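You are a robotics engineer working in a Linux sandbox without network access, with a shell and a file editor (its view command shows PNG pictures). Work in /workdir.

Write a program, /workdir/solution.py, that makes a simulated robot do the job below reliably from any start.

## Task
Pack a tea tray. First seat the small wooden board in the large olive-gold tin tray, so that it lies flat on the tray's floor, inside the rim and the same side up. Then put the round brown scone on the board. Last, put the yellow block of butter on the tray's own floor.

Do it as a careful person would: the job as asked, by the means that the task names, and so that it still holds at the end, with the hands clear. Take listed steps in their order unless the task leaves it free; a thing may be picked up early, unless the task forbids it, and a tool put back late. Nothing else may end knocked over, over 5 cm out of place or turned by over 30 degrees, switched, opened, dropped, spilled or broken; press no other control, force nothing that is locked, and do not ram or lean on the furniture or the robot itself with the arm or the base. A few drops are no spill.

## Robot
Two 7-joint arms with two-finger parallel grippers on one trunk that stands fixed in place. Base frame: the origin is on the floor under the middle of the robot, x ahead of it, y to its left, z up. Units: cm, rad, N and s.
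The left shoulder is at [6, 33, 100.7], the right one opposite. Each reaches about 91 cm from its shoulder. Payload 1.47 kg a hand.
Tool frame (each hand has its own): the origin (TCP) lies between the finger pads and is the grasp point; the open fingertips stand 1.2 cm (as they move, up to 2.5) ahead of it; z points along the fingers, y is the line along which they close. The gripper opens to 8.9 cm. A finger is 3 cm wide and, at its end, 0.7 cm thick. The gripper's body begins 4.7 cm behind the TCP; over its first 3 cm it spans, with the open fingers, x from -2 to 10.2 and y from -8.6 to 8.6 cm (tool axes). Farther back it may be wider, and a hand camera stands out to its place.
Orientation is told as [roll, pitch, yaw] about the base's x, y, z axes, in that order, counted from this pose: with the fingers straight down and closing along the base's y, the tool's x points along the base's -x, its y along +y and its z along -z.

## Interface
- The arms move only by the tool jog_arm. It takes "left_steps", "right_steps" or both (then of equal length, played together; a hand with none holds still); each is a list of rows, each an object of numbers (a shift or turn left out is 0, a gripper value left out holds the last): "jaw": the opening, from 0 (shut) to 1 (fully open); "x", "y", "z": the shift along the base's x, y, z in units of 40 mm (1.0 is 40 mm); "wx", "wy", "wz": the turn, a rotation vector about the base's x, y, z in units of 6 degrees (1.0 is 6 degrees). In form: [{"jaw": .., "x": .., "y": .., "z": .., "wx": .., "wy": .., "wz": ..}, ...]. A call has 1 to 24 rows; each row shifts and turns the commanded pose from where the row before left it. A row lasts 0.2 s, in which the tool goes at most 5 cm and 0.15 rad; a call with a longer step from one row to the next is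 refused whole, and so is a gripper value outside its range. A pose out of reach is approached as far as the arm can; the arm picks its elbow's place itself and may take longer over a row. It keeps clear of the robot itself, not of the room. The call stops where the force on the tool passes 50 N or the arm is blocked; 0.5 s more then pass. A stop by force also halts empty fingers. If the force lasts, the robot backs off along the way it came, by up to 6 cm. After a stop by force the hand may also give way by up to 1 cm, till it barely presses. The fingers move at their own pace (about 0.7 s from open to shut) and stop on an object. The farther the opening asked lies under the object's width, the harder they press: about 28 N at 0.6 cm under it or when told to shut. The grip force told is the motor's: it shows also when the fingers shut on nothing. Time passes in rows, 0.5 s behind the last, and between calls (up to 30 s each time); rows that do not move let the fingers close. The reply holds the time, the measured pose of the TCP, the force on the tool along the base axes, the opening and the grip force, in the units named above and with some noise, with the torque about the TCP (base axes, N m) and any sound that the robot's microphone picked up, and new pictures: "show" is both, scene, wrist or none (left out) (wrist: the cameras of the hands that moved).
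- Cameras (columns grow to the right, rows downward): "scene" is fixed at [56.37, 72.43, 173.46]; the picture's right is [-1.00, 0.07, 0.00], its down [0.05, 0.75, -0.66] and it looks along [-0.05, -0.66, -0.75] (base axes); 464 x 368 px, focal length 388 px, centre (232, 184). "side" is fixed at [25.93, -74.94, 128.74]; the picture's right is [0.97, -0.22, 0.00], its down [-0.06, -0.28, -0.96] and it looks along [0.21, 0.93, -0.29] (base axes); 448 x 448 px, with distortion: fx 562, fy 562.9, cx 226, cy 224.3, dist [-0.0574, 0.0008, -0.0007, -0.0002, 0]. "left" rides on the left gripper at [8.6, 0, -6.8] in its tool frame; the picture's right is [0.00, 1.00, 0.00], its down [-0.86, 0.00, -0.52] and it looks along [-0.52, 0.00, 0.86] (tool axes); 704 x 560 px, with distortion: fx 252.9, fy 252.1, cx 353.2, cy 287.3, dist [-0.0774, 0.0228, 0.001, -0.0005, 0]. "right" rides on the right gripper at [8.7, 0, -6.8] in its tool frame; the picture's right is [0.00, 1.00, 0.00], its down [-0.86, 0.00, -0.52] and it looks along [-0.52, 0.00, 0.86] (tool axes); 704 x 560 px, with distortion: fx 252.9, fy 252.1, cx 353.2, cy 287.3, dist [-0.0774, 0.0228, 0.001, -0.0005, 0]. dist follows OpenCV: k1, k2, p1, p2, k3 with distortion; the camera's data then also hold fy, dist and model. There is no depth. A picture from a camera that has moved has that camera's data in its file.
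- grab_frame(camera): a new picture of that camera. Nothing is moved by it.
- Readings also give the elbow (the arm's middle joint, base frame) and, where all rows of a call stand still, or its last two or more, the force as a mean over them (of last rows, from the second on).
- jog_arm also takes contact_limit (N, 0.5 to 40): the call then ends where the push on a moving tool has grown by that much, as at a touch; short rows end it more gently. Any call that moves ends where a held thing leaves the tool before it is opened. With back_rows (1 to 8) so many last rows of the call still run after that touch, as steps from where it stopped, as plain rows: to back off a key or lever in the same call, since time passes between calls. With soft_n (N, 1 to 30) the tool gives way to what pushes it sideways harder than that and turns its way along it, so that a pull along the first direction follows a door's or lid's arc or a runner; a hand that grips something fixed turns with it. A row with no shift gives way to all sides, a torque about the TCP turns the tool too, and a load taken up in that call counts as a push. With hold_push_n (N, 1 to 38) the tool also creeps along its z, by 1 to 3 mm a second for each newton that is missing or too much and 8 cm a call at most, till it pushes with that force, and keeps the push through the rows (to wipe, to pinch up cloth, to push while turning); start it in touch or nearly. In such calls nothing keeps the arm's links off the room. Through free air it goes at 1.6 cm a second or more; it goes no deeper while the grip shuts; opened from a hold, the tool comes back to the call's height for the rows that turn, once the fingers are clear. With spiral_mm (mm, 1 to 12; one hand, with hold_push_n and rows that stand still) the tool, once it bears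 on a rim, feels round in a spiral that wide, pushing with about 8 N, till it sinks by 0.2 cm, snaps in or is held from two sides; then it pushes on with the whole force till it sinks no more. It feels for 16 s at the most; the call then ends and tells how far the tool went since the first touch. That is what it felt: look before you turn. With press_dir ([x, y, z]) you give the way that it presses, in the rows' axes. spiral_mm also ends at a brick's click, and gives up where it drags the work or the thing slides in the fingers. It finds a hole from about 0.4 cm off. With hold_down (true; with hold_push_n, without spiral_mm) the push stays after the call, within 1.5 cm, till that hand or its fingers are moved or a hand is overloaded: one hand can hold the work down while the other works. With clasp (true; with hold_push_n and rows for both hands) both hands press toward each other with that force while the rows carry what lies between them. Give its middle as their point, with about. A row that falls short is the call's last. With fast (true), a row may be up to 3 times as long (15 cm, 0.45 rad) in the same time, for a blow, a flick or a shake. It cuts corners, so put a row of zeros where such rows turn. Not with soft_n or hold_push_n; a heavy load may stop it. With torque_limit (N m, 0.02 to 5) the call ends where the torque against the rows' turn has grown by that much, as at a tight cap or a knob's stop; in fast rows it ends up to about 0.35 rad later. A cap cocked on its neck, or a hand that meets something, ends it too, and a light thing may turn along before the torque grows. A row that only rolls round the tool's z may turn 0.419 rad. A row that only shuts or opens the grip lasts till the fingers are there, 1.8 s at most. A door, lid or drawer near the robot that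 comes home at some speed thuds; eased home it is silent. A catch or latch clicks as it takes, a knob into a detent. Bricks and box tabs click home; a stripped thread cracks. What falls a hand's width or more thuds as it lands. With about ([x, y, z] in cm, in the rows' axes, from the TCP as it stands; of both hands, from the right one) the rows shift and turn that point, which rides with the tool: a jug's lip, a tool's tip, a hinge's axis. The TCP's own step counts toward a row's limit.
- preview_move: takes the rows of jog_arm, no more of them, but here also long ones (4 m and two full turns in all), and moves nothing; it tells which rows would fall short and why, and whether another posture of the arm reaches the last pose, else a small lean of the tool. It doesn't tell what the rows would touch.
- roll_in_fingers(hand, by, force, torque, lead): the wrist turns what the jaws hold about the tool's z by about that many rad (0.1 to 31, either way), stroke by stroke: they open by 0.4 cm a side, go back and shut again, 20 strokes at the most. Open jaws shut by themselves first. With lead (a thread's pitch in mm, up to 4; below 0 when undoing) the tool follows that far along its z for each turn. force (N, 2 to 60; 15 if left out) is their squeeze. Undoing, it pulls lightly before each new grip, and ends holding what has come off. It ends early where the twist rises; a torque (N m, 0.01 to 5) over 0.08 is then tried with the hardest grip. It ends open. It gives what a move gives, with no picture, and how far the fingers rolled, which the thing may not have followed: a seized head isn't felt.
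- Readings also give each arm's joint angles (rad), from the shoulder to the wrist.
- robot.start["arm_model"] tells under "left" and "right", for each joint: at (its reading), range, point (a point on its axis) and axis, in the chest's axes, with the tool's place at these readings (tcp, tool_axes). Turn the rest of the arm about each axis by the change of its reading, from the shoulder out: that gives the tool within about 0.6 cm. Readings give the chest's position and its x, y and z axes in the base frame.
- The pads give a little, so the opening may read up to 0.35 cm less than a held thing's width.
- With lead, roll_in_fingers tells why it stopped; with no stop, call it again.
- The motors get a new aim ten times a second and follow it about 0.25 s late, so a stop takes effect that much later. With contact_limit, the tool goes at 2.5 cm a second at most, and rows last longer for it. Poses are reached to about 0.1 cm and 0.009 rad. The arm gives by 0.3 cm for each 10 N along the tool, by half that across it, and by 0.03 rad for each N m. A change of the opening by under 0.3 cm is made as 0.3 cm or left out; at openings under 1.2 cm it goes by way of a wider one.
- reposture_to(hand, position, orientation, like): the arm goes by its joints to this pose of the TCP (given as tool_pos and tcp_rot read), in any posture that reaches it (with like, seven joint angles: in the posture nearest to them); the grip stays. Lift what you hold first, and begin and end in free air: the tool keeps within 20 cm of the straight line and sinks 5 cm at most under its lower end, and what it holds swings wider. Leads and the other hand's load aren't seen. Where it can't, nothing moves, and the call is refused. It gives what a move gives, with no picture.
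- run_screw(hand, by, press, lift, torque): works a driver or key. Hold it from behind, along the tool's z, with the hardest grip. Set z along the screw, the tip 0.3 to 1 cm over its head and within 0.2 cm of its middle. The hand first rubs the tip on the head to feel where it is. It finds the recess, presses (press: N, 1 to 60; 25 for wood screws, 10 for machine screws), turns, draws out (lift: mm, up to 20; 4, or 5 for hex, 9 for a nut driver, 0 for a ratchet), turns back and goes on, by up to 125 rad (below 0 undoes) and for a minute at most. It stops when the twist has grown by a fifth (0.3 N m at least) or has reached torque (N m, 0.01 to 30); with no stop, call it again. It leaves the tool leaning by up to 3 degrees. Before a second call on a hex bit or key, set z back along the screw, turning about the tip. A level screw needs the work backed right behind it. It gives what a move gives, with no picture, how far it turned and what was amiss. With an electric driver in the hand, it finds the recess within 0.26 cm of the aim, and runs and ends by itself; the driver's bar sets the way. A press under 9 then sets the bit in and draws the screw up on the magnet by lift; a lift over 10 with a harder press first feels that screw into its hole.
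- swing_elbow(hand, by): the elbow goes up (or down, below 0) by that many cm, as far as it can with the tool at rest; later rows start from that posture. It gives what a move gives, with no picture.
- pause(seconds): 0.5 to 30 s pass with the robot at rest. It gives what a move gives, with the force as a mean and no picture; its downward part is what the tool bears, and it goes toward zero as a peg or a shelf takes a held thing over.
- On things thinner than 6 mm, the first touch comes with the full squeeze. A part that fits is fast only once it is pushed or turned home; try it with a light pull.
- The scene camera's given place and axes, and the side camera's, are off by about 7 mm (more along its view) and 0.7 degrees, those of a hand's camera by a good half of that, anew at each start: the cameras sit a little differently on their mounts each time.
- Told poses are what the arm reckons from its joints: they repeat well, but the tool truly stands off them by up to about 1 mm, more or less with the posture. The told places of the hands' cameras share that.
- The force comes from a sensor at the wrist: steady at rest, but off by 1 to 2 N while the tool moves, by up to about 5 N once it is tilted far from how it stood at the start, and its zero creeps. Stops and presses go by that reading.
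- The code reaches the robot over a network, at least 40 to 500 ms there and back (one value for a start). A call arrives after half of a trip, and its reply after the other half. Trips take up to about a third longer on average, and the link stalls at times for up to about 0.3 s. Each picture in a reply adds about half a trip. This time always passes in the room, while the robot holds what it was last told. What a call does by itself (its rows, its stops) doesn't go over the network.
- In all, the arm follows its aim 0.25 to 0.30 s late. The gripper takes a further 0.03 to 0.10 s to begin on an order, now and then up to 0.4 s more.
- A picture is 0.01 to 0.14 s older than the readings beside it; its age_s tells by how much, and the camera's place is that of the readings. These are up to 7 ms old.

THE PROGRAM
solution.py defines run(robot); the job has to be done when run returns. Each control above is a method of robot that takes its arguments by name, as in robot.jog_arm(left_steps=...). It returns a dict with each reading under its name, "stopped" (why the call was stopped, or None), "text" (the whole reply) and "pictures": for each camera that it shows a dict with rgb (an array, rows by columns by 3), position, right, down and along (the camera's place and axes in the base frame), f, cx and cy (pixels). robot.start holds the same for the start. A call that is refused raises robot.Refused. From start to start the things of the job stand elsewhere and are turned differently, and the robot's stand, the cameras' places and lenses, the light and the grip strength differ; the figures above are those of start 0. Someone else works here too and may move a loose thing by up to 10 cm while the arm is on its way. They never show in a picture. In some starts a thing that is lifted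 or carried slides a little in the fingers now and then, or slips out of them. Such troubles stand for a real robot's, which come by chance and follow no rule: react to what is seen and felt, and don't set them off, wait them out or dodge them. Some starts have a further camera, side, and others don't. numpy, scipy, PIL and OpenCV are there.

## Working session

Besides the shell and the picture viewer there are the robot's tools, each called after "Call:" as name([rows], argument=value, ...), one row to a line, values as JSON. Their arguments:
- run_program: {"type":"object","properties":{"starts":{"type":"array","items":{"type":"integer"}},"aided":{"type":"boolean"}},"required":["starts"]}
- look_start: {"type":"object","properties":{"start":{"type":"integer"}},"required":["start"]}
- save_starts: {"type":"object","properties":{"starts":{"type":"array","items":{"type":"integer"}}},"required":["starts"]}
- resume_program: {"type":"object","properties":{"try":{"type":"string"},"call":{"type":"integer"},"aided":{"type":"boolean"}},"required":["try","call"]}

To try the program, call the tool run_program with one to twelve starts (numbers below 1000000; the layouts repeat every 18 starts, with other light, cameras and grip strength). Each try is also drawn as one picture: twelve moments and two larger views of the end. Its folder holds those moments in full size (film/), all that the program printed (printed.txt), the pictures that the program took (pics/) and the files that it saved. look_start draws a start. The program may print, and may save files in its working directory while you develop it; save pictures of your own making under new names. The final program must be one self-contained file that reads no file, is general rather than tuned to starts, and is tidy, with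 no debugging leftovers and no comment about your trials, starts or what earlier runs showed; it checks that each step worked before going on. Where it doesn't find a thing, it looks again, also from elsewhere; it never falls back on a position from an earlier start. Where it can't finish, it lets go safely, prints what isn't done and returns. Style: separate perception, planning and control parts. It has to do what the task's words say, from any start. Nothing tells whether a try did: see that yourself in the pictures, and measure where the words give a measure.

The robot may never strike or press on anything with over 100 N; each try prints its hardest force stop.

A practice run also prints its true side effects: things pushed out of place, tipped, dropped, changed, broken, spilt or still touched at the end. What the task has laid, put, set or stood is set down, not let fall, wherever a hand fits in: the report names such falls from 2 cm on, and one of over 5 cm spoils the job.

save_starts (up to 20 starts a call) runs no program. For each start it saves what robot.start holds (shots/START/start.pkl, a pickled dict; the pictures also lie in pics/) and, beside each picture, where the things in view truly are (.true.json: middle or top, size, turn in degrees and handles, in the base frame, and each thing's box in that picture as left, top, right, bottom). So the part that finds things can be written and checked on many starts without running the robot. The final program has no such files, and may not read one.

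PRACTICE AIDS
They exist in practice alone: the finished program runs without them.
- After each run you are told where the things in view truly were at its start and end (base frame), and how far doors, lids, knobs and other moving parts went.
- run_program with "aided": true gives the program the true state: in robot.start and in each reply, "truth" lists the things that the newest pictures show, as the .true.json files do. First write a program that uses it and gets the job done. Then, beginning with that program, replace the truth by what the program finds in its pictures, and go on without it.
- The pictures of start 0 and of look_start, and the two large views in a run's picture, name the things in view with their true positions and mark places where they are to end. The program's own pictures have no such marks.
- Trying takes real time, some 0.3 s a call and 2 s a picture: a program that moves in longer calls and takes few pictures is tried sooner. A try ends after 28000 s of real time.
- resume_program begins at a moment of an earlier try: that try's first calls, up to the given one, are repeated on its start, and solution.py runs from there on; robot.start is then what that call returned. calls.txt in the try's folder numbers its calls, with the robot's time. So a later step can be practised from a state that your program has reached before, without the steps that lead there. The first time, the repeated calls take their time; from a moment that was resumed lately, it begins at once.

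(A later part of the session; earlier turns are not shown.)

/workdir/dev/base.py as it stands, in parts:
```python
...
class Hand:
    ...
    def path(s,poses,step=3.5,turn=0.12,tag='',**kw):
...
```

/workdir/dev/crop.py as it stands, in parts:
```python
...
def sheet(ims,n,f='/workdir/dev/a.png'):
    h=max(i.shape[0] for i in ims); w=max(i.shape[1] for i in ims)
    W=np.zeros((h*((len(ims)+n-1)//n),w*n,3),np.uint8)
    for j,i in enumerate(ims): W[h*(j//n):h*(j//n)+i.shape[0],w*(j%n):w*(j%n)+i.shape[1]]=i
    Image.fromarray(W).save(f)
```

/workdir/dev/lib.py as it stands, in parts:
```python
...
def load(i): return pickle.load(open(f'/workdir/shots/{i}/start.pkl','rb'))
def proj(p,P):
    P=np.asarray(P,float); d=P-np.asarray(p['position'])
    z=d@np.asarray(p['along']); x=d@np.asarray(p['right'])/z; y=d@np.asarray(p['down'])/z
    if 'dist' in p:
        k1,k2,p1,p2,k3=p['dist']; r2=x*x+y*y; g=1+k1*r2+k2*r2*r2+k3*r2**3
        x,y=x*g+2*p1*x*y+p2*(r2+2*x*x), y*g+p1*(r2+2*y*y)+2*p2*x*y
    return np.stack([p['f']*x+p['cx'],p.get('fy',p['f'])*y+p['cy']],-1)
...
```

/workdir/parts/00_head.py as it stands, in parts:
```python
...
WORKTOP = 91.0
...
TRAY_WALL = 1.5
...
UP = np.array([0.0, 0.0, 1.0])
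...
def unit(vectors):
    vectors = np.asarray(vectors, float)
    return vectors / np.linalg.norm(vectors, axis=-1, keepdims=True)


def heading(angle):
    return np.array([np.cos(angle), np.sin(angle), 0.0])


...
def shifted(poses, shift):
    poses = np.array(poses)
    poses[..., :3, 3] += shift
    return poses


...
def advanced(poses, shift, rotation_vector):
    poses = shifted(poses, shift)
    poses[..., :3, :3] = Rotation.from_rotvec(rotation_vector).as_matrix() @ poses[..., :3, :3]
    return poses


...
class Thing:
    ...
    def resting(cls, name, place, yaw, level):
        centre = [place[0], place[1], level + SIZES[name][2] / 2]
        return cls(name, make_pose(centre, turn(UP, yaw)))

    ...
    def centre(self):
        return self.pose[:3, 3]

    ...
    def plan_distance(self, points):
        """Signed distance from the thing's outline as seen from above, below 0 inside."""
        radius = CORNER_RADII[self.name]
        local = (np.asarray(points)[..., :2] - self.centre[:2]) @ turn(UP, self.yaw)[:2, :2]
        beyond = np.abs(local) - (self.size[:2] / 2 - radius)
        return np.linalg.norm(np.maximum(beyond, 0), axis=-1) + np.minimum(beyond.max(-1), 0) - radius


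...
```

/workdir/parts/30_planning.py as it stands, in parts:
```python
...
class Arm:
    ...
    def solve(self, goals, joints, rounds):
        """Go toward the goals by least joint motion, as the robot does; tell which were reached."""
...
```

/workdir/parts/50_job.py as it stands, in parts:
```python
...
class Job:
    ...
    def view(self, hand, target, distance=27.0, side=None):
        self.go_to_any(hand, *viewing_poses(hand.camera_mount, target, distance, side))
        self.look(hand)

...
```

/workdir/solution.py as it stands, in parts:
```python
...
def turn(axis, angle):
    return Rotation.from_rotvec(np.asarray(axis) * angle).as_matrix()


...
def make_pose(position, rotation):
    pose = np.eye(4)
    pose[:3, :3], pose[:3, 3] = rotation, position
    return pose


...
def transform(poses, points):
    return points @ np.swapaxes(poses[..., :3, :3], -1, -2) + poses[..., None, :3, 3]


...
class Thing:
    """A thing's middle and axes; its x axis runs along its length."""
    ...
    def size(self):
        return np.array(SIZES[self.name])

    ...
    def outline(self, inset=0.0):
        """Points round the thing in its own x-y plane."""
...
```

```bash
cd /workdir && cat > dev/events.py <<'EOF'
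import sys,re
for d in sys.argv[1:]:
    L=open(d+'/log.txt').read().split('\n'); out=[]
    for i,l in enumerate(L):
        if re.search('TROUBLE|SLIP|BUMP|RETRY|Traceback|Error|left the tool',l):
            prev=[x.strip() for x in L[max(0,i-4):i+2] if 'TRUE' in x][-1:]
            out.append('   '+l.strip()[:110]+' '+' '.join(prev))
    print(d[5:], [l.split('[',1)[1].replace('array','')[:24] for l in L if l.startswith('plans butter')]); 
    for o in out: print(o)
EOF
python3 dev/events.py runs/012_*
```

```text
012_start11 ["('left', ([8.8, 9.1, 9.1"]
012_start13 ["('left', ([2.2, 2.3, 2.6", "('left', ([2.6, 2.7, 2.8"]
   TROUBLE the butter has been moved TRUE block of butter (72.0, 42.0, 92.3, -125.0, 0)
   98 jog l t 202.2 [71.7, 41.53, 94.08] F [0.0, 0.3, 0.4] w 4.76 g 1.0 stopped in row 2 (left hand): the held th 
   102 jog l t 208.6 [71.69, 41.53, 94.08] F [-0.3, 0.3, 0.4] w 4.72 g 3.3 stopped in row 2 (left hand): the held 
012_start14 ["('left', ([7.4, 7.5, 7.8"]
   55 jog r t 103.1 [53.14, -29.36, 94.54] F [0.5, -0.1, -0.5] w 6.19 g 2.8 stopped in row 2 (right hand): the he 
   97 jog l t 174.3 [64.49, 6.98, 95.31] F [-1.1, 0.8, 3.7] w 4.87 g 2.2 stopped in row 5 (left hand): the held t TRUE block of butter (64.9, 7.0, 92.8, -180.0, 1)
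   SLIP butter True TRUE block of butter (64.9, 7.0, 92.8, -180.0, 1)
012_start15 ["('left', ([3. , 3.3, 3.4"]
   56 jog r t 124.0 [57.49, -37.52, 94.55] F [-0.6, -0.7, 1.1] w 6.19 g 12.8 stopped in row 2 (right hand): the h 
012_start16 ["('left', ([3.3, 4.1, 4.4", "('left', ([2.9, 3.8, 4. "]
   TROUBLE the butter has been moved TRUE block of butter (71.2, 32.2, 92.3, -74.0, 0)
012_start17 ["('left', ([2.4, 2.6, 2.7", "('left', ([2.8, 2.8, 2.9"]
   54 jog r t 92.0 [47.6, -30.89, 94.5] F [0.1, 0.0, 0.4] w 6.44 g 0.8 stopped in row 2 (right hand): the held th 
   TROUBLE the butter has been moved TRUE block of butter (72.8, 51.2, 92.3, 132.0, 0)
012_start18 ["('left', ([8.7, 9.2, 9.3"]
012_start19 ["('left', ([2.3, 2.4, 2.5"]
012_start20 ["('left', ([2. , 2. , 2. "]
012_start21 ["('left', ([2.1, 2.2, 2.6"]
012_start22 ["('left', ([7.2, 7.7, 8.2"]
012_start23 ["('left', ([2.6, 2.7, 3. "]
```

```bash
cd /workdir && cat runs/012_start11/pics/000_left.json | tr -d ' \n' | cut -c1-600; echo; cat > dev/data.py <<'EOF'
import json, glob, os, sys
import numpy as np
from PIL import Image
NAMES={"narrow pine board":"board","tin tray":"tray","scone":"scone","block of butter":"butter","ramekin":"ramekin"}
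def picture(f):
    p=json.load(open(f[:-4]+'.json')); p['rgb']=np.array(Image.open(f).convert('RGB')); return p
def frames(run):
    """yield dict(n,cam,file,readings,truth,seen) for every picture of a logged run"""
    files=[f for f in sorted(glob.glob(run+'/pics/*.png')) if '/000_' not in f]; R={}; T={}; k=0
    for l in open(run+'/calls.jsonl'):
        d=json.loads(l); R={**R,**d}; seen=set()
        for t in d.get('truth',[]):
            if t['name'] in NAMES and 'centre' in t and t['centre'][2]<125: T={**T,NAMES[t['name']]:t}; seen.add(NAMES[t['name']])
        for cam in d['pics']:
            if d['call']=='start': f=f'{run}/pics/000_{cam}.png'
            else: f=files[k]; k+=1; assert cam in os.path.basename(f),(f,cam)
            yield dict(n=d['n'],cam=cam,file=f,readings=R,truth=T,seen=seen)
def true_thing(S,name,t):
    yaw=np.radians(t['yaw']+(90 if t['size'][1]>t['size'][0] else 0))
    return S.Thing(name,S.make_pose(t['centre'],S.turn(S.UP,yaw)))
RUNS=sorted(glob.glob('/workdir/runs/01[12]_start*'))
EOF
python3 - <<'EOF'
import sys; sys.path[:0]=['/workdir','/workdir/dev']
from data import *; from lib import *; from crop import *
import solution as S
# orthophotos of overview pictures, K frame
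ims=[]
for run in RUNS[:14:2]:
    F=[f for f in frames(run) if f['n']>0 and f['cam']!='scene'][:2]
    b=true_thing(S,'board',F[1]['truth']['board'])
    gx,gy=np.meshgrid(np.arange(42,-32,-.4),np.arange(32,-100,-.4),indexing='ij')
    P=S.transform(b.pose,np.stack([gx,gy,0*gx-4.9],-1).reshape(-1,3))
    for f in F:
        p=picture(f['file']); uv=proj(p,P).reshape(*gx.shape,2).astype(np.float32)
        ims.append(cv2.remap(p['rgb'],uv[...,0],uv[...,1],cv2.INTER_LINEAR))
sheet(ims,4)
EOF
```

```text
{"position":[24.8,20.15,130.23],"right":[-0.0004,1.0,0.0024],"down":[0.8539,-0.0009,0.5205],"along":[0.5205,0.0022,-0.8539],"f":252.9,"cx":353.2,"cy":287.3,"fy":252.1,"dist":[-0.0774,0.0228,0.001,-0.0005,0],"model":"radial","age_s":0.041}
```

View /workdir/dev/a.png

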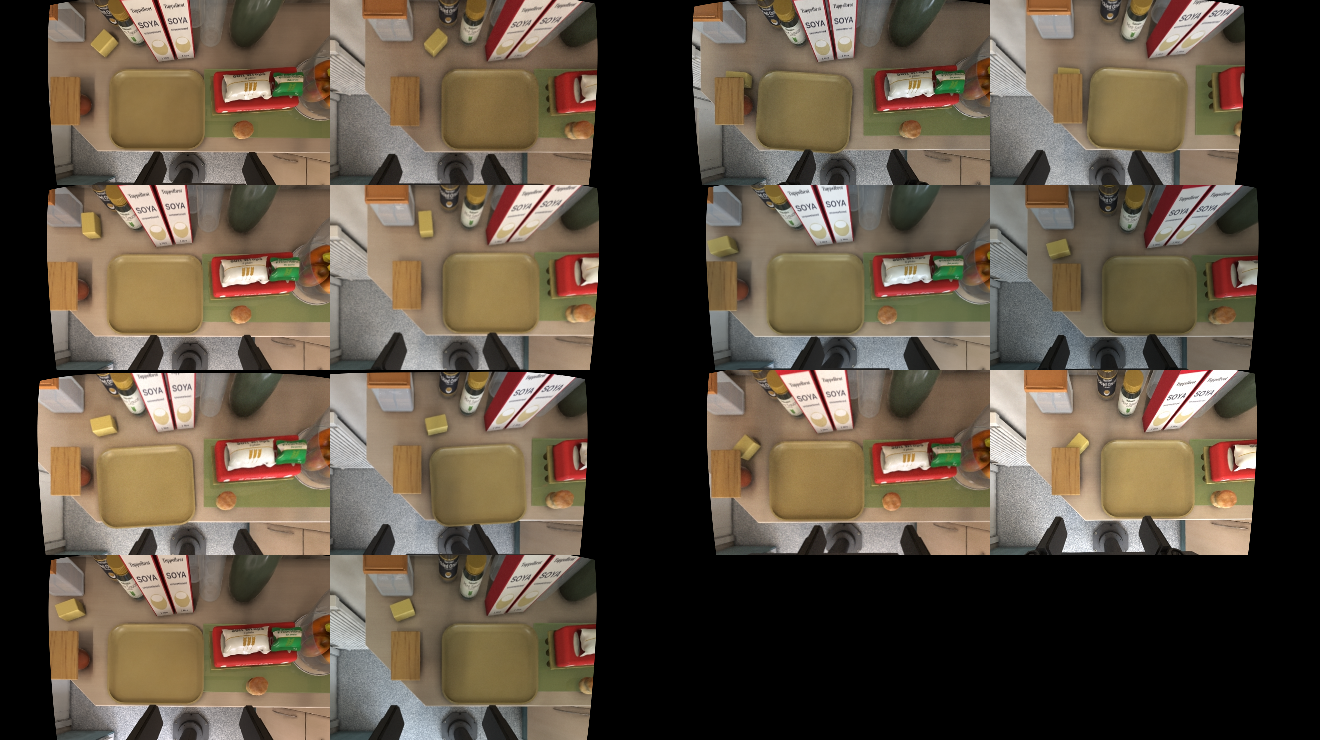

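```bash
cd /workdir && cat > dev/colstat.py <<'EOF'
import sys,pickle; sys.path[:0]=['/workdir','/workdir/dev']
from data import *; from lib import *; from crop import *
import solution as S
def feats(rgb):
    L=np.log(cv2.GaussianBlur(rgb.astype(np.float32),(0,0),1.0)+4)
    return np.dstack([L[...,0]-L[...,1],L[...,1]-L[...,2],L[...,1]])
def sil(p,th,inset):
    o=th.outline(inset); h=th.size[2]/2-min(inset,th.size[2]/2)*0.8
    P=S.transform(th.pose,np.vstack([o+[0,0,h],o-[0,0,h]])); 
    d=P-p['position']; z=d@p['along']
    m=np.zeros(p['rgb'].shape[:2],np.uint8)
    if (z<2).any() or (np.linalg.norm(d,axis=1)/z>2.3).any(): return m
    cv2.fillConvexPoly(m,cv2.convexHull(proj(p,P).round().astype(np.int32)),1); return m
rng=np.random.default_rng(0); out=[]
for run in RUNS:
    ref={}; b0=None
    for f in frames(run):
        if f['n']==0 or f['cam']=='scene' or len(f['truth'])<4: continue
        p=picture(f['file']); F=feats(p['rgb'])
        if p['along'][2]>-0.4: continue
        th={n:true_thing(S,n,t) for n,t in f['truth'].items() if n!='ramekin'}
        if b0 is None: b0=th['board']
        big={n:sil(p,t,-1.2) for n,t in th.items()}; M={}
        for n,t in th.items():
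            m=sil(p,t,{'tray':3,'board':1,'scone':1,'butter':.7}[n]).astype(bool)
            for o in {'tray':('board','scone','butter'),'board':('scone',),'butter':('board',),'scone':()}[n]: m&=big[o]==0
            M[n]=m
        def patch(x0,x1,y0,y1,z):
            P=S.transform(b0.pose,np.array([[x0,y0,z],[x1,y0,z],[x1,y1,z],[x0,y1,z]])); d=P-p['position']; zz=d@p['along']
            m=np.zeros(F.shape[:2],np.uint8)
            if (zz>2).all() and (np.linalg.norm(d,axis=1)/zz<2.3).all(): cv2.fillConvexPoly(m,proj(p,P).round().astype(np.int32),1)
            return (m>0)&(sum(big.values())==0)
        M['top']=patch(10,22,-16,12,-4.9)|patch(-17.5,-15.8,-75,-50,-4.9); M['mat']=patch(-13.5,-7,-78,-52,-4.3)
        for n in M: M[n][325:]=False
        if f['cam'] not in ref: ref[f['cam']]=np.median(F[M['tray']],0)
        for n,m in M.items():
            if m.sum()>150:
                x=F[m]; out.append((run[-7:],f['file'][-13:-4],n,ref[f['cam']],x[rng.choice(len(x),120)],np.linalg.norm(th.get(n,th['tray']).centre-p['position'])))
pickle.dump(out,open('/workdir/dev/cols.pkl','wb'))
EOF
python3 dev/colstat.py && python3 - <<'EOF'
import pickle,numpy as np,cv2
from PIL import Image
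out=pickle.load(open('/workdir/dev/cols.pkl','rb')); np.set_printoptions(precision=3,suppress=True)
R=np.array([o[3] for o in out]); print('ref',R.min(0),R.max(0))
col={'tray':(0,170,0),'board':(255,140,0),'scone':(255,0,0),'butter':(255,255,0),'top':(0,140,255),'mat':(0,255,200)}
W=np.zeros((600,1500,3),np.uint8)
for n in col:
    X=[o[4]-o[3] for o in out if o[2]==n]; med=np.array([np.median(x,0) for x in X]); A=np.vstack(X)
    print(n,len(X),'median',np.median(med,0),'between',np.percentile(med,[3,97],axis=0).T.ravel(),'within',np.median([1.48*np.median(abs(x-np.median(x,0)),0) for x in X],0))
    A=A[np.random.default_rng(0).choice(len(A),5000)]
    for k,(u,v) in enumerate([(200+A[:,0]*700,250-A[:,1]*700),(800+A[:,2]*200,250-A[:,1]*700),(1300+A[:,2]*200,400-A[:,0]*900)]):
        ok=(u>=k*500)&(u<k*500+499)&(v>=0)&(v<599); W[v[ok].astype(int),u[ok].astype(int)]=col[n]
Image.fromarray(W).save('/workdir/dev/a.png')
EOF
```

```text
ref [0.109 0.41  4.499] [0.229 0.527 5.019]
tray 226 median [-0.001 -0.004  0.002] between [-0.023  0.015 -0.046  0.021 -0.354  0.256] within [0.008 0.013 0.045]
board 247 median [ 0.132  0.068 -0.082] between [ 0.106  0.151  0.029  0.096 -0.264  0.197] within [0.01  0.013 0.072]
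scone 249 median [ 0.198  0.013 -0.117] between [-0.038  0.251 -0.219  0.056 -0.951  0.303] within [0.053 0.056 0.146]
butter 251 median [-0.03   0.12   0.287] between [-0.069  0.001 -0.118  0.159 -0.875  0.618] within [0.007 0.015 0.043]
top 272 median [-0.02  -0.275  0.087] between [-0.044  0.004 -0.298 -0.249 -0.108  0.369] within [0.009 0.012 0.043]
mat 199 median [-0.163 -0.013 -0.044] between [-0.187 -0.118 -0.206  0.021 -0.246  0.198] within [0.015 0.022 0.036]
```

View /workdir/dev/a.png

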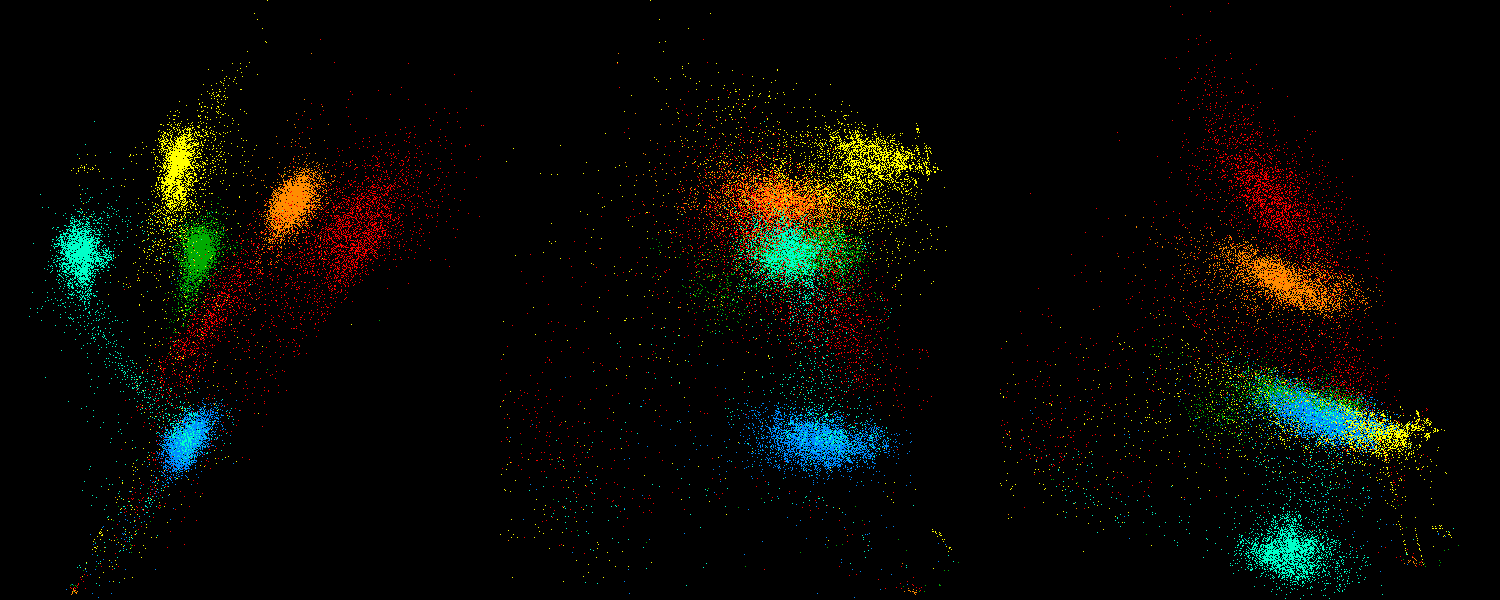

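```bash
cd /workdir && cat > parts/20_perception.py <<'EOF'


# ======================================================================================
# Perception
# ======================================================================================

# Colours are told as hues: ln(red / green) and ln(green / blue), less those of the tray.
# Each row: the material, its two hues, their spreads and their correlation.
MATERIALS = [
    ("tray", 0.0, -0.003, 0.016, 0.028, 0.4),
    ("board", 0.13, 0.066, 0.018, 0.025, 0.5),
    ("butter", -0.028, 0.13, 0.018, 0.042, 0.4),
    ("scone", 0.22, 0.02, 0.045, 0.055, 0.6),
    ("scone", 0.05, -0.09, 0.04, 0.055, 0.85),
    ("worktop", -0.02, -0.275, 0.018, 0.027, 0.5),
    ("mat", -0.165, -0.01, 0.02, 0.035, 0.0),
]
TRAY_HUES = ((0.02, 0.32), (0.32, 0.64))
MAY_COVER = {"tray": ("board", "scone", "butter"), "board": ("scone", "butter"), "scone": (), "butter": ("board",)}
CELL = 0.5


def ground_grid(centre, reach, level=WORKTOP):
    """Points of a level square grid, indexed by x and then by y."""
    steps = np.arange(-reach, reach + CELL / 2, CELL)
    x, y = np.meshgrid(centre[0] + steps, centre[1] + steps, indexing="ij")
    return np.dstack([x, y, np.full_like(x, level)])


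def sample(image, pixels):
    pixels = np.asarray(pixels, np.float32)
    rows = pixels.reshape(len(pixels), -1, 2)
    return cv2.remap(image, rows, None, cv2.INTER_LINEAR).reshape(pixels.shape[:-1] + image.shape[2:])


class View:
    """A picture with its camera; once it is tinted, also the chance of each material at each pixel."""

    def __init__(self, picture):
        self.position = np.array(picture["position"], float)
        self.axes = np.array([picture["right"], picture["down"], picture["along"]], float)
        self.focal = np.array([picture["f"], picture.get("fy", picture["f"])])
        self.principal = np.array([picture["cx"], picture["cy"]])
        self.distortion = picture.get("dist", [0.0] * 5)
        self.logs = np.log(cv2.GaussianBlur(np.asarray(picture["rgb"], np.float32), (0, 0), 1.0) + 4)
        self.hues = -np.diff(self.logs, axis=2)
        self.chances = {}

    def normalised(self, points):
        local = (points - self.position) @ self.axes.T
        return np.clip(local[..., :2] / np.maximum(local[..., 2:], 1e-3), -5, 5)

    def project(self, points):
        x, y = np.moveaxis(self.normalised(points), -1, 0)
        k1, k2, p1, p2, k3 = self.distortion
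        square = x * x + y * y
        radial = 1 + square * (k1 + square * (k2 + square * k3))
        bent = np.stack([x * radial + 2 * p1 * x * y + p2 * (square + 2 * x * x),
                         y * radial + 2 * p2 * x * y + p1 * (square + 2 * y * y)], axis=-1)
        return np.where(square[..., None] < 9, bent * self.focal + self.principal, -1e3)

    def distance(self, point):
        return np.linalg.norm(point - self.position)

    def guess_tint(self, centre):
        """The tray's hues in this picture: those that, together with the worktop's, cover the most ground."""
        hues = sample(self.hues, self.project(ground_grid(centre, 50))).reshape(-1, 2)
        step = 0.005
        bins = np.arange(-0.2, 0.8, step)
        counts = ndimage.gaussian_filter(np.histogram2d(*hues[hues.any(axis=1)].T, bins=[bins, bins])[0], 3.0)
        worktop = next(row[1:3] for row in MATERIALS if row[0] == "worktop")
        beside = ndimage.shift(ndimage.maximum_filter(counts, 9), -np.array(worktop) / step, order=0)
        plausible = np.outer(*[(low < bins[:-1]) & (bins[:-1] < high) for low, high in TRAY_HUES])
        return bins[np.array(np.unravel_index(np.argmax(counts * beside * plausible), counts.shape))] + step / 2

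    def classify(self, tint):
        red, yellow = np.moveaxis(self.hues - np.float32(tint), 2, 0)
        lit = np.clip(self.logs[..., 1] - 3.0, 0, 0.5) * 2
        densities = {}
        for name, red_hue, yellow_hue, red_spread, yellow_spread, link in MATERIALS:
            a, b = (red - red_hue) / red_spread, (yellow - yellow_hue) / yellow_spread
            squares = (a * a - 2 * link * a * b + b * b) / (1 - link ** 2)
            scale = red_spread * yellow_spread * (1 - link ** 2) ** 0.5
            densities[name] = densities.get(name, 0) + lit * (1 + squares / 8) ** -5 / scale
        total = sum(densities.values()) + 5.0
        self.chances = {name: density / total for name, density in densities.items()}

    def chance(self, names, pixels):
        return sum(sample(self.chances[name], pixels) for name in names)


def hull_points(thing):
    """Points whose convex hull is the thing's shape."""
    rings = {"tray": [(TRAY_WALL, 0.0), (0.0, 0.9)], "board": [(0.0, 0.0), (0.0, 1.0)],
             "ramekin": [(0.0, 0.0), (0.0, 1.0)], "butter": [(0.1, 0.05), (0.1, 0.95)],
             "scone": [(0.5, 0.0), (0.0, 0.2), (0.0, 0.65), (0.6, 0.88), (2.0, 0.99)]}[thing.name]
    return transform(thing.pose, np.vstack([thing.outline(inset) + (height - 0.5) * thing.size[2] * UP
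                                            for inset, height in rings]))


def silhouette(view, thing, count=80):
    """Points of the thing along its silhouette, their pixels and the outward normals there."""
    points = hull_points(thing)
    flat = view.normalised(points)
    loop = cv2.convexHull(flat.astype(np.float32), returnPoints=False)[:, 0]
    loop = np.append(loop, loop[0])
    lengths = np.append(0, np.cumsum(np.linalg.norm(np.diff(flat[loop], axis=0), axis=1)))
    marks = (np.arange(count) + 0.5) / count * lengths[-1]
    here, ahead = (np.stack([np.interp(at, lengths, axis) for axis in points[loop].T], axis=1)
                   for at in (marks, marks + 1e-4 * lengths[-1]))
    pixels = view.project(here)
    along = unit(view.project(ahead) - pixels + 1e-9)
    return here, pixels, along[:, ::-1] * [1, -1]


def find_borders(view, name, pixels, normals, reach):
    """How many pixels out along each normal the material ends, and how clearly it does."""
    half = max(3, int(reach / 4))
    steps = np.arange(-int(reach) - half, int(reach) + half + 1)
    profiles = view.chance([name], pixels[:, None] + steps[:, None] * normals[:, None])
    taps = np.arange(-half, half + 1)
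    kernel = -np.sign(taps) * (half + 1 - np.abs(taps))
    contrast = ndimage.correlate1d(profiles, kernel / kernel.clip(0).sum(), axis=1)[:, half:-half]
    steps = steps[half:-half]
    rated = contrast * (1 - 0.4 * (steps / reach) ** 2)
    peak = (np.abs(steps - steps[rated.argmax(axis=1)][:, None]) <= 2) * contrast.clip(1e-3) ** 4
    return peak @ steps / peak.sum(axis=1), rated.max(axis=1).clip(0)


def fit(view, thing, reach=2.5):
    """Shift and turn the thing on its level till its silhouette lies on the borders of its material.

    The score is the share of the silhouette that is borne out, less the share that is belied.
    """
    scale = view.focal[0] / view.distance(thing.centre)
    for span in np.maximum(reach * scale * np.array([1, 1, 0.6, 0.35, 0.2, 0.2]), 4):
        points, pixels, normals = silhouette(view, thing)
        offsets, clarity = find_borders(view, thing.name, pixels, normals, span)
        motions = [heading(0), heading(np.pi / 2), np.cross(UP, points - thing.centre) / thing.size[0]]
        slopes = np.stack([np.sum((view.project(points + 0.01 * motion) - pixels) * normals, axis=1) / 0.01
                           for motion in motions] + [np.full(len(points), scale)], axis=1)
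        step = np.zeros(4)
        for _ in range(3):
            weights = clarity ** 2 / (1 + ((offsets - slopes @ step) / (0.35 * span)) ** 2) ** 2
            normal = (slopes.T * weights) @ slopes + scale ** 2 * np.diag([0.05, 0.05, 0.02, 3.0])
            step = np.linalg.solve(normal, slopes.T @ (weights * offsets))
        spin = 0.0 if thing.name == "scone" else step[2] / thing.size[0]
        thing = replace(thing, pose=advanced(thing.pose, [*step[:2], 0.0], spin * UP))
    _, pixels, normals = silhouette(view, thing)
    tolerance = 1.0 + 0.3 * scale
    offsets, clarity = find_borders(view, thing.name, pixels, normals, 2 * tolerance + 2)
    borne = (clarity > 0.35) & (np.abs(offsets) < tolerance)
    inside, outside = pixels - (tolerance + 2) * normals, pixels + (tolerance + 2) * normals
    others = set(view.chances) - {thing.name, *MAY_COVER[thing.name]}
    belied = ~borne & ((view.chance(others, inside) > 0.6) | (view.chance([thing.name], outside) > 0.6))
    return replace(thing, score=borne.mean() - belied.mean())


def search(view, name, level, centre, reach, count=3):
    """The likeliest places of a thing resting on a level, each fitted, within reach of a centre."""
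    model = Thing.resting(name, (0, 0), 0.0, level)
    margin = np.ceil(np.hypot(*model.size[:2]) / 2 + 4)
    grid, patch = ground_grid(centre, reach + margin, model.centre[2]), ground_grid((0, 0), margin)
    pixels = view.project(grid)
    own = view.chance([name], pixels)
    evidence = own - 0.5 * view.chance(set(view.chances) - {name, *MAY_COVER[name]}, pixels)
    yaws = [0.0] if name == "scone" else np.arange(18) * np.pi / 18
    ratings = []
    for yaw in yaws:
        beyond = Thing.resting(name, (0, 0), yaw, level).plan_distance(patch) - 0.3 * model.size[2]
        core, ring = np.float32(beyond < -0.3 * model.size[2]), np.float32((beyond > 0.5) & (beyond < 2.5))
        ratings.append(cv2.matchTemplate(evidence, core / core.sum(), cv2.TM_CCORR)
                       - cv2.matchTemplate(own, ring / ring.sum(), cv2.TM_CCORR))
    best, turns = np.max(ratings, axis=0), np.argmax(ratings, axis=0)
    peaks = np.argwhere((best == ndimage.maximum_filter(best, 11)) & (best > 0.2))
    peaks = sorted(map(tuple, peaks), key=lambda peak: -best[peak])[:count]
    return [fit(view, Thing.resting(name, centre[:2] - reach + CELL * np.array(peak), yaws[turns[peak]], level))
            for peak in peaks]
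EOF
cat > dev/build.sh <<'EOF'
cd /workdir
cat parts/00* parts/2* parts/3* parts/4* parts/5* dev/aided.py dev/logger.py > dev/sol.py
EOF
sh dev/build.sh; cat > dev/pev.py <<'EOF'
import sys,pickle,time; sys.path[:0]=['/workdir/dev']
from data import *; from crop import *
import sol as S
np.set_printoptions(precision=2,suppress=True,linewidth=200)
def err(a,t):
    dy=0 if a.name=='scone' else np.degrees((a.yaw-t.yaw+np.pi/2)%np.pi-np.pi/2)
    return np.array([*(a.centre-t.centre)[:2],dy])
def draw(p,v,things,col=(0,255,255)):
    im=p['rgb'].copy()
    for t in things:
        for u in S.silhouette(v,t)[1]:
            if np.abs(u).max()<900: cv2.circle(im,(int(u[0]+.5),int(u[1]+.5)),1,col,-1)
    return im
def classes(v):
    C={'tray':(0,170,0),'board':(255,140,0),'scone':(255,0,0),'butter':(255,255,0),'worktop':(0,140,255),'mat':(0,255,200)}
    return sum(v.chances[k][...,None]*np.array(c) for k,c in C.items()).astype(np.uint8)
if __name__=='__main__':
  ims=[]
  for run in RUNS:
    for f in [f for f in frames(run) if f['n']>0 and f['cam']!='scene'][:2]:
        p=picture(f['file']); v=S.View(p); T={n:true_thing(S,n,t) for n,t in f['truth'].items()}
        t0=time.time(); c=T['tray'].centre; tint=v.guess_tint(c); v.classify(tint); line=f"{run[-2:]} {f['cam'][0]} {tint}"; found=[]
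        for n in ('tray','board','scone','butter'):
            r=sorted(S.search(v,n,T[n].foot,c,55),key=lambda t:-t.score)
            line+=f" | {n[:3]} "+(f"{r[0].score:.2f} {err(r[0],T[n]).round(1)} "+(f"{r[1].score:.1f}" if len(r)>1 else '') if r else '-'); found+=r[:1]
        print(line)
        if len(ims)<4 and run[-2:] in ('12','11'): ims+= [draw(p,v,found)[:400],classes(v)[:400]]
  print(time.time()-t0); sheet(ims,2)
EOF
python3 dev/pev.py
```

```text
10 r [0.21 0.49] | tra 0.74 [-0.  -0.4 -0.5]  | boa 0.46 [ 0.2 -0.9 -0.7]  | sco 0.72 [-0.4 -0.5  0. ] 0.1 | but 0.90 [ 0.  -0.6  0.3] 
10 l [0.2  0.49] | tra 0.25 [-0.4 -0.3  0.3]  | boa 0.86 [ 0.   0.3 -0.4]  | sco 0.36 [-0.6 -0.2  0. ] 0.0 | but 0.97 [ 0.3  0.1 -0.3] 0.2
12 r [0.18 0.45] | tra 0.50 [-0.6  0.1  0. ]  | boa 0.51 [-0.8  0.5 -0.1]  | sco 0.76 [-0.6 -0.1  0. ] 0.0 | but 0.35 [ -0.4   2.3 -89.2] 
12 l [0.18 0.44] | tra 0.47 [ 0.4  0.1 -0.2]  | boa 0.85 [ 0.5 -0.  -0.4]  | sco 0.59 [ 0.2 -0.6  0. ] 0.1 | but 0.82 [0.5 0.  0.3] 0.3
11 r [0.14 0.44] | tra 0.97 [ 0.2 -0.6 -0. ]  | boa 0.21 [ 0.5 -2.   0.5]  | sco 0.78 [0.2 0.  0. ] -0.2 | but 0.29 [-0.6 -0.8  1.8] 
11 l [0.15 0.44] | tra 0.16 [ 0.3 -1.1 -0.4]  | boa 0.90 [ 0.9 -0.   0. ]  | sco 0.10 [48.1 69.   0. ] 0.1 | but 0.40 [ 0.9 -0.   0.7] 0.0
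13 r [0.22 0.53] | tra 0.30 [ 0.6 -0.3  0.1]  | boa 0.50 [ 0.1 -0.7  3.3]  | sco 0.81 [ 0.5 -0.4  0. ]  | but 0.02 [1.2 1.9 8.6] 
13 l [0.22 0.51] | tra 0.76 [ 0.4  0.2 -0.2]  | boa 0.69 [ 0.5  0.2 -0.1]  | sco 0.51 [0.3 0.5 0. ] 0.0 | but 0.55 [ 0.5  0.1 -0.7] 0.3
14 r [0.2  0.48] | tra 0.74 [-0.1  0.4 -0.3]  | boa 0.39 [ 0.  -0.1  3.6]  | sco 0.99 [-0.2  0.3  0. ] 0.1 | but 0.56 [ 0.   0.3 -1.2] 
14 l [0.17 0.47] | tra 0.66 [ 0.5 -0.4 -0.1]  | boa 0.60 [ 0.5 -0.4  0.3]  | sco 0.53 [ 0.2 -0.6  0. ] -0.1 | but 0.90 [ 0.6 -0.3 -0.8] 0.2
15 r [0.17 0.47] | tra 0.78 [ 0.1 -0.8 -0.5]  | boa 0.34 [ 0.7 -1.7  0.3]  | sco 0.91 [-0.2 -0.9  0. ] 0.1 | but 0.27 [ 0.1 -0.4  0.8] 
15 l [0.16 0.48] | tra 0.29 [-0.3 -0.3 -0.1]  | boa 0.80 [-0.2  0.  -0. ]  | sco 0.19 [-0.7 -1.1  0. ] 0.0 | but 0.61 [-0.3 -0.1 -0.6] 0.2
16 r [0.11 0.41] | tra 0.01 [-0.4 -0.5 -0.2]  | boa 0.49 [ 0.1  0.9 -0.4]  | sco 0.75 [-0.1 -0.1  0. ] 0.0 | but 0.86 [0.3 0.8 0.1] 
16 l [0.11 0.44] | tra 0.95 [-0.3  0.1  0.1]  | boa 0.44 [0.  0.1 0.1]  | sco 0.54 [-0.1  0.7  0. ] 0.1 | but 0.84 [-0.6 -0.2  0.2] 0.2
17 r [0.17 0.48] | tra 0.00 [-0.4 -0.  -1. ]  | boa 0.65 [ 0.4  0.6 -0.3]  | sco 0.76 [-0.5 -0.2  0. ] 0.3 | but 0.38 [ 0.4  0.6 -1.9] 
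17 l [0.19 0.5 ] | tra 0.79 [ 0.2 -0.4 -0.6]  | boa 0.54 [ 0.3 -0.5  0.9]  | sco 0.01 [45.4 72.1  0. ] -0.1 | but 0.61 [-0.1 -0.7 -0.8] 0.1
18 r [0.19 0.49] | tra 0.65 [-0.2 -0.3  0.3]  | boa 0.44 [ 0.1 -0.8  0.3]  | sco 0.96 [-0.2 -0.5  0. ] 0.3 | but 0.38 [-0.2 -0.2 -0.6] 
18 l [0.15 0.45] | tra 0.88 [0.4 0.4 0.4]  | boa 0.45 [ 0.6 -0.1 -0.1]  | sco 0.36 [0.3 0.5 0. ] 0.0 | but 0.85 [ 0.2  0.1 -0.6] 0.1
19 r [0.23 0.49] | tra 0.40 [ 0.   0.4 -0.1]  | boa 0.44 [ 0.4  1.3 -0.2]  | sco 0.78 [-0.3  0.5  0. ]  | but 0.93 [0.3 0.8 1.6] 
19 l [0.16 0.49] | tra 0.19 [-0.2 -1.6 -0.4]  | boa 0.47 [ 0.6 -0.3 -0.5]  | sco 0.56 [ 0.1 -1.1  0. ] 0.1 | but 0.85 [ 0.6 -0.7  0.5] 0.2
20 r [0.21 0.49] | tra 0.85 [-0.6 -0.3  0.2]  | boa 0.25 [-0.3 -1.5  0.6]  | sco 0.69 [-0.5  0.1  0. ] 0.0 | but 0.41 [-1.1 -0.6  3.2] 
20 l [0.17 0.45] | tra 0.97 [0.2 0.9 0.2]  | boa 0.38 [0.5 0.5 0. ]  | sco 0.51 [0.4 2.  0. ] 0.1 | but 0.62 [-0.2  0.3  1.8] 0.2
21 r [0.14 0.46] | tra 0.90 [-0.1 -0.5 -0.6]  | boa 0.25 [ 0.5 -1.6 -1. ]  | sco 0.80 [-0.4 -0.2  0. ] -0.0 | but 0.33 [-0.3 -1.5  0.4] 
21 l [0.16 0.48] | tra 0.65 [ 0.9  0.3 -0.1]  | boa 0.46 [0.8 0.1 0.9]  | sco 0.70 [0.9 0.7 0. ] 0.1 | but 0.69 [0.7 0.2 0.5] 0.1
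22 r [0.2  0.49] | tra 0.54 [ 0.1  0.  -0.6]  | boa 0.38 [ 0.4  0.4 -1. ]  | sco 0.96 [-0.3 -0.1  0. ] 0.1 | but 0.51 [ 0.4 -0.1 -1.2] 
22 l [0.14 0.48] | tra 0.44 [ 0.1 -0.1  0. ]  | boa 0.90 [ 0.2  0.1 -0. ]  | sco 0.40 [-0.3 -0.4  0. ] 0.1 | but 0.90 [ 0.5  0.1 -1.5] 0.2
23 r [0.19 0.47] | tra 0.99 [-0.1 -0.5 -0.3]  | boa 0.09 [ 0.5 -2.2 -0.5]  | sco 0.95 [-0.1 -0.   0. ] 0.0 | but 0.23 [-0.8 -1.3  0.4] 
23 l [0.17 0.45] | tra 0.11 [ 0.3 -0.3  0.2]  | boa 0.91 [ 0.5 -0.5  0.2]  | sco 0.41 [ 0.5 -1.4  0. ] -0.0 | but 0.91 [ 0.9 -0.5 -0.3] 0.2
0.21168828010559082
```

View /workdir/dev/a.png

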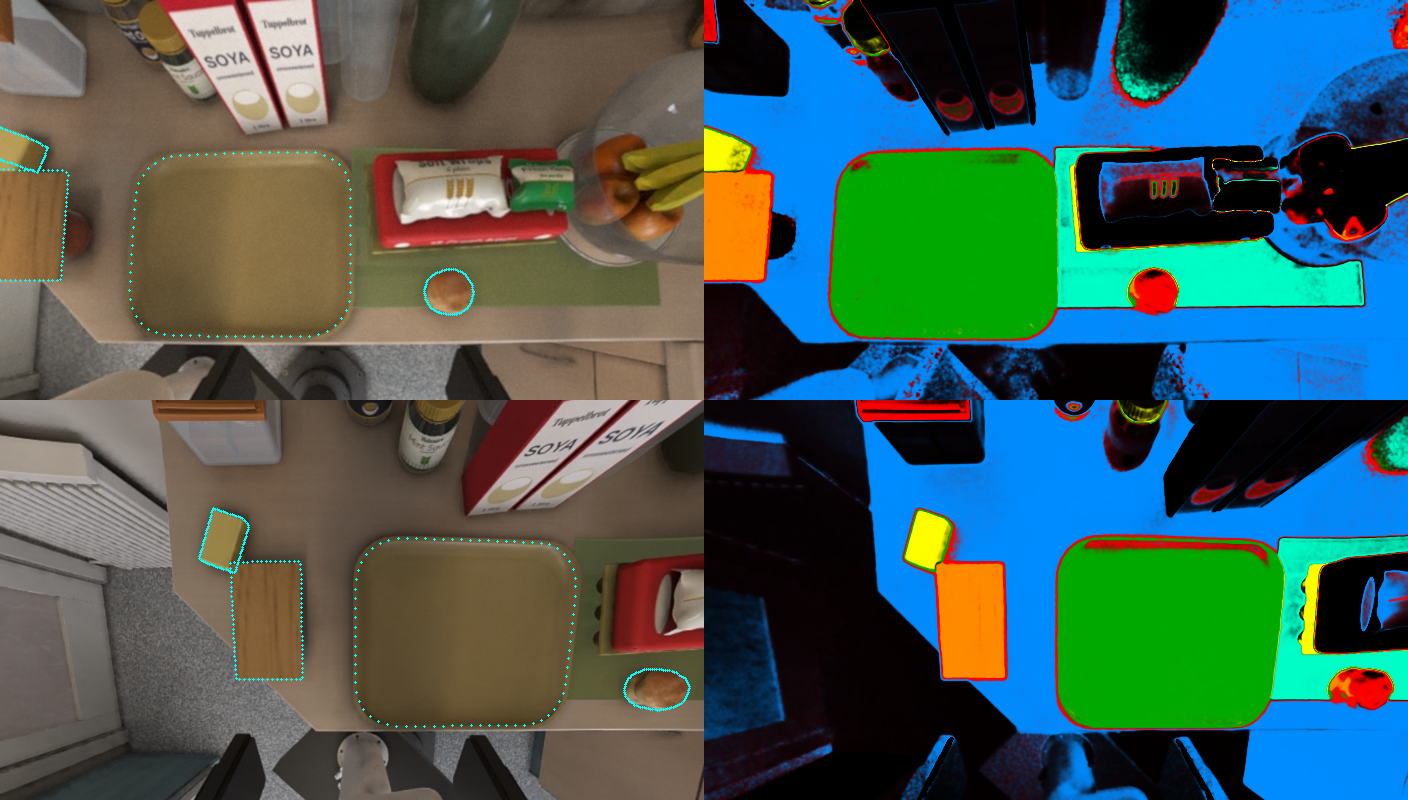

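```bash
cd /workdir && python3 - <<'EOF'
p='parts/20_perception.py'; s=open(p).read()
a=s.index('def fit('); b=s.index('def search(')
s=s[:a]+'''def agreement(view, thing, tolerance):
    """The share of the thing's silhouette that the picture bears out, less the share that it belies."""
    _, pixels, normals = silhouette(view, thing)
    offsets, clarity = find_borders(view, thing.name, pixels, normals, 2 * tolerance + 2)
    borne = (clarity > 0.35) & (np.abs(offsets) < tolerance)
    inside, outside = pixels - (tolerance + 2) * normals, pixels + (tolerance + 2) * normals
    others = set(view.chances) - {thing.name, *MAY_COVER[thing.name]}
    belied = (view.chance(others, inside) > 0.6) | (view.chance([thing.name], outside) > 0.6)
    return borne.mean() - (belied & ~borne).mean()


def fit(view, thing, reach=2.5):
    """Shift and turn the thing till its silhouette lies on the borders of its material.

    Its height and the borders' blur may give a little during the fit, as the camera's place is not exact.
    """
    scale = view.focal[0] / view.distance(thing.centre)
    stiffness = scale ** 2 * np.array([0.05, 0.05, 0.25, 0.02, 6.0])
    level = thing.centre[2]
    for span in np.maximum(reach * scale * np.array([1, 1, 0.6, 0.35, 0.2, 0.2]), 4):
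        points, pixels, normals = silhouette(view, thing)
        offsets, clarity = find_borders(view, thing.name, pixels, normals, span)
        motions = [*np.eye(3), np.cross(UP, points - thing.centre) / thing.size[0] * (thing.name != "scone")]
        slopes = np.stack([np.sum((view.project(points + 0.01 * motion) - pixels) * normals, axis=1) / 0.01
                           for motion in motions] + [np.full(len(points), scale)], axis=1)
        pull, step = stiffness * [0, 0, level - thing.centre[2], 0, 0], np.zeros(5)
        for _ in range(3):
            weights = clarity ** 2 / (1 + ((offsets - slopes @ step) / (0.35 * span)) ** 2) ** 2
            step = np.linalg.solve((slopes.T * weights) @ slopes + np.diag(stiffness),
                                   slopes.T @ (weights * offsets) + pull)
        thing = replace(thing, pose=advanced(thing.pose, step[:3], step[3] / thing.size[0] * UP))
    rise = thing.centre[2] - level
    score = agreement(view, thing, 1.5 + 0.3 * scale) - 0.3 * max(abs(rise) - 1.5, 0)
    return Thing(thing.name, shifted(thing.pose, -rise * UP), score)


'''+s[b:]
open(p,'w').write(s)
EOF
sh dev/build.sh; cat > dev/pev2.py <<'EOF'
import sys; sys.path[:0]=['/workdir/dev']
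from pev import *
import collections
res=collections.defaultdict(list); rng=np.random.default_rng(0)
for run in RUNS:
    tints={}
    for f in frames(run):
        if f['n']==0: continue
        p=picture(f['file']); v=S.View(p); T={n:true_thing(S,n,t) for n,t in f['truth'].items()}
        first=f['cam'] not in tints
        if first: tints[f['cam']]=v.guess_tint(T['tray'].centre)
        v.classify(tints[f['cam']])
        for n in ('tray','board','scone','butter'):
            if n not in f['seen'] or f['truth'][n]['tilt']>2: continue
            t=T[n]; d=v.distance(t.centre); uv=v.project(t.centre)
            if not (0<uv[0]<p['rgb'].shape[1] and 0<uv[1]<p['rgb'].shape[0]): continue
            slant=np.degrees(np.arccos((v.position[2]-t.centre[2])/d))
            if f['cam']=='scene': kind='scene'
            elif first: kind='overview'
            elif abs(uv[0]-353)>70: kind='aside' if d<45 else 'far'
            else: kind='entered' if d<14 else 'ready' if d<22 else 'close' if d<29 else 'after' if d<45 else 'far'
            r=sorted(S.search(v,n,t.foot,t.centre+[*rng.normal(size=2)*3,0],14),key=lambda t:-t.score)
            if not r: res[n,kind].append((run[-2:],f['file'][-13:-4],-1,np.zeros(3),0,slant)); continue
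            e=err(r[0],t); lat=(r[0].centre-t.centre)@v.axes[0]
            res[n,kind].append((run[-2:],f['file'][-13:-4],r[0].score,e,lat,slant))
pickle.dump(dict(res),open('/workdir/dev/res.pkl','wb'))
for k in sorted(res):
    R=res[k]; sc=np.array([r[2] for r in R]); ok=sc>0.4; E=np.array([r[3] for r in R])[ok]; lat=np.array([r[4] for r in R])[ok]
    if ok.any(): print(*k,len(R),'ok',ok.sum(),'score p5,50',np.percentile(sc,[5,50]),'xy err p50,95,max',np.percentile(np.linalg.norm(E[:,:2],axis=1),[50,95,100]),'lat',np.percentile(abs(lat),[50,100]),'yaw',np.percentile(abs(E[:,2]),[50,100]))
    else: print(*k,len(R),'none')
EOF
time python3 dev/pev2.py
```

```text
board after 49 ok 49 score p5,50 [0.85 0.99] xy err p50,95,max [0.47 1.   1.2 ] lat [0.27 0.77] yaw [0.34 1.37]
board aside 28 ok 19 score p5,50 [0.27 0.62] xy err p50,95,max [0.53 1.1  2.26] lat [0.27 1.9 ] yaw [0.43 2.29]
board close 20 ok 17 score p5,50 [-0.05  0.94] xy err p50,95,max [0.38 0.82 0.87] lat [0.23 0.66] yaw [0.2  0.53]
board entered 28 ok 14 score p5,50 [-1.   -0.25] xy err p50,95,max [ 7.21 11.65 15.04] lat [0.03 1.28] yaw [69.33 88.7 ]
board far 119 ok 114 score p5,50 [0.42 0.84] xy err p50,95,max [0.75 2.91 5.41] lat [0.36 3.13] yaw [ 0.54 89.94]
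board overview 28 ok 28 score p5,50 [0.53 0.76] xy err p50,95,max [0.81 2.14 2.18] lat [0.42 2.14] yaw [0.29 3.55]
board ready 29 ok 22 score p5,50 [-0.56  0.52] xy err p50,95,max [0.65 4.87 6.26] lat [0.35 0.86] yaw [0.44 5.65]
board scene 88 ok 78 score p5,50 [0.22 0.78] xy err p50,95,max [1.62 3.45 3.61] lat [0.7  2.16] yaw [0.42 2.83]
butter after 23 ok 22 score p5,50 [0.48 0.79] xy err p50,95,max [0.57 1.06 1.07] lat [0.3  0.77] yaw [0.53 2.65]
butter aside 15 ok 12 score p5,50 [-1.    0.71] xy err p50,95,max [0.44 1.26 1.45] lat [0.29 0.94] yaw [0.31 1.6 ]
butter close 18 ok 18 score p5,50 [0.63 0.97] xy err p50,95,max [0.44 1.02 1.76] lat [0.25 1.16] yaw [0.53 1.14]
butter entered 29 ok 28 score p5,50 [0.59 0.93] xy err p50,95,max [0.43 0.68 0.72] lat [0.14 0.68] yaw [0.39 2.12]
butter far 131 ok 82 score p5,50 [-1.    0.66] xy err p50,95,max [0.93 3.12 3.92] lat [0.4  2.47] yaw [ 0.85 65.74]
butter overview 27 ok 24 score p5,50 [0.34 0.86] xy err p50,95,max [0.72 1.92 2.2 ] lat [0.35 1.99] yaw [0.6  3.39]
butter ready 19 ok 19 score p5,50 [0.86 0.99] xy err p50,95,max [0.38 0.69 0.7 ] lat [0.17 0.63] yaw [0.27 1.17]
butter scene 85 ok 69 score p5,50 [-1.    0.84] xy err p50,95,max [1.27 3.48 3.54] lat [0.75 2.4 ] yaw [ 1.15 51.84]
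scone after 48 ok 45 score p5,50 [0.41 0.84] xy err p50,95,max [0.48 5.94 8.75] lat [0.17 0.67] yaw [0. 0.]
scone aside 37 ok 24 score p5,50 [0.09 0.58] xy err p50,95,max [0.52 1.16 1.17] lat [0.31 1.1 ] yaw [0. 0.]
scone close 17 ok 15 score p5,50 [-1.    0.96] xy err p50,95,max [0.44 0.61 0.62] lat [0.26 0.59] yaw [0. 0.]
scone entered 24 ok 17 score p5,50 [-0.01  0.56] xy err p50,95,max [0.7  1.23 1.34] lat [0.27 0.6 ] yaw [0. 0.]
scone far 126 ok 87 score p5,50 [-0.33  0.6 ] xy err p50,95,max [ 0.78 11.06 16.27] lat [0.5  2.33] yaw [0. 0.]
scone overview 24 ok 24 score p5,50 [0.51 0.81] xy err p50,95,max [0.57 1.42 1.9 ] lat [0.32 1.86] yaw [0. 0.]
scone ready 18 ok 17 score p5,50 [0.29 0.75] xy err p50,95,max [0.49 1.   1.12] lat [0.3  0.58] yaw [0. 0.]
scone scene 83 ok 67 score p5,50 [-1.   0.8] xy err p50,95,max [1.63 4.56 5.07] lat [0.65 2.96] yaw [0. 0.]
tray after 60 ok 42 score p5,50 [-1.    0.92] xy err p50,95,max [0.46 0.77 0.81] lat [0.28 0.66] yaw [0.2  0.93]
tray aside 43 ok 17 score p5,50 [0.06 0.28] xy err p50,95,max [0.78 1.11 1.11] lat [0.6  1.07] yaw [0.33 0.87]
tray far 78 ok 74 score p5,50 [0.45 0.86] xy err p50,95,max [0.83 1.43 1.94] lat [0.47 1.14] yaw [0.21 1.03]
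tray overview 28 ok 28 score p5,50 [0.94 0.99] xy err p50,95,max [0.51 0.86 1.02] lat [0.33 1.02] yaw [0.29 1.  ]
tray ready 11 ok 4 score p5,50 [0.2  0.34] xy err p50,95,max [0.58 4.03 4.6 ] lat [0.3  0.39] yaw [ 0.4  89.99]
tray scene 75 ok 71 score p5,50 [0.41 0.76] xy err p50,95,max [1.45 2.6  3.59] lat [0.81 2.21] yaw [0.49 4.31]
real	0m51.968s
user	0m50.404s
sys	0m1.431s
```

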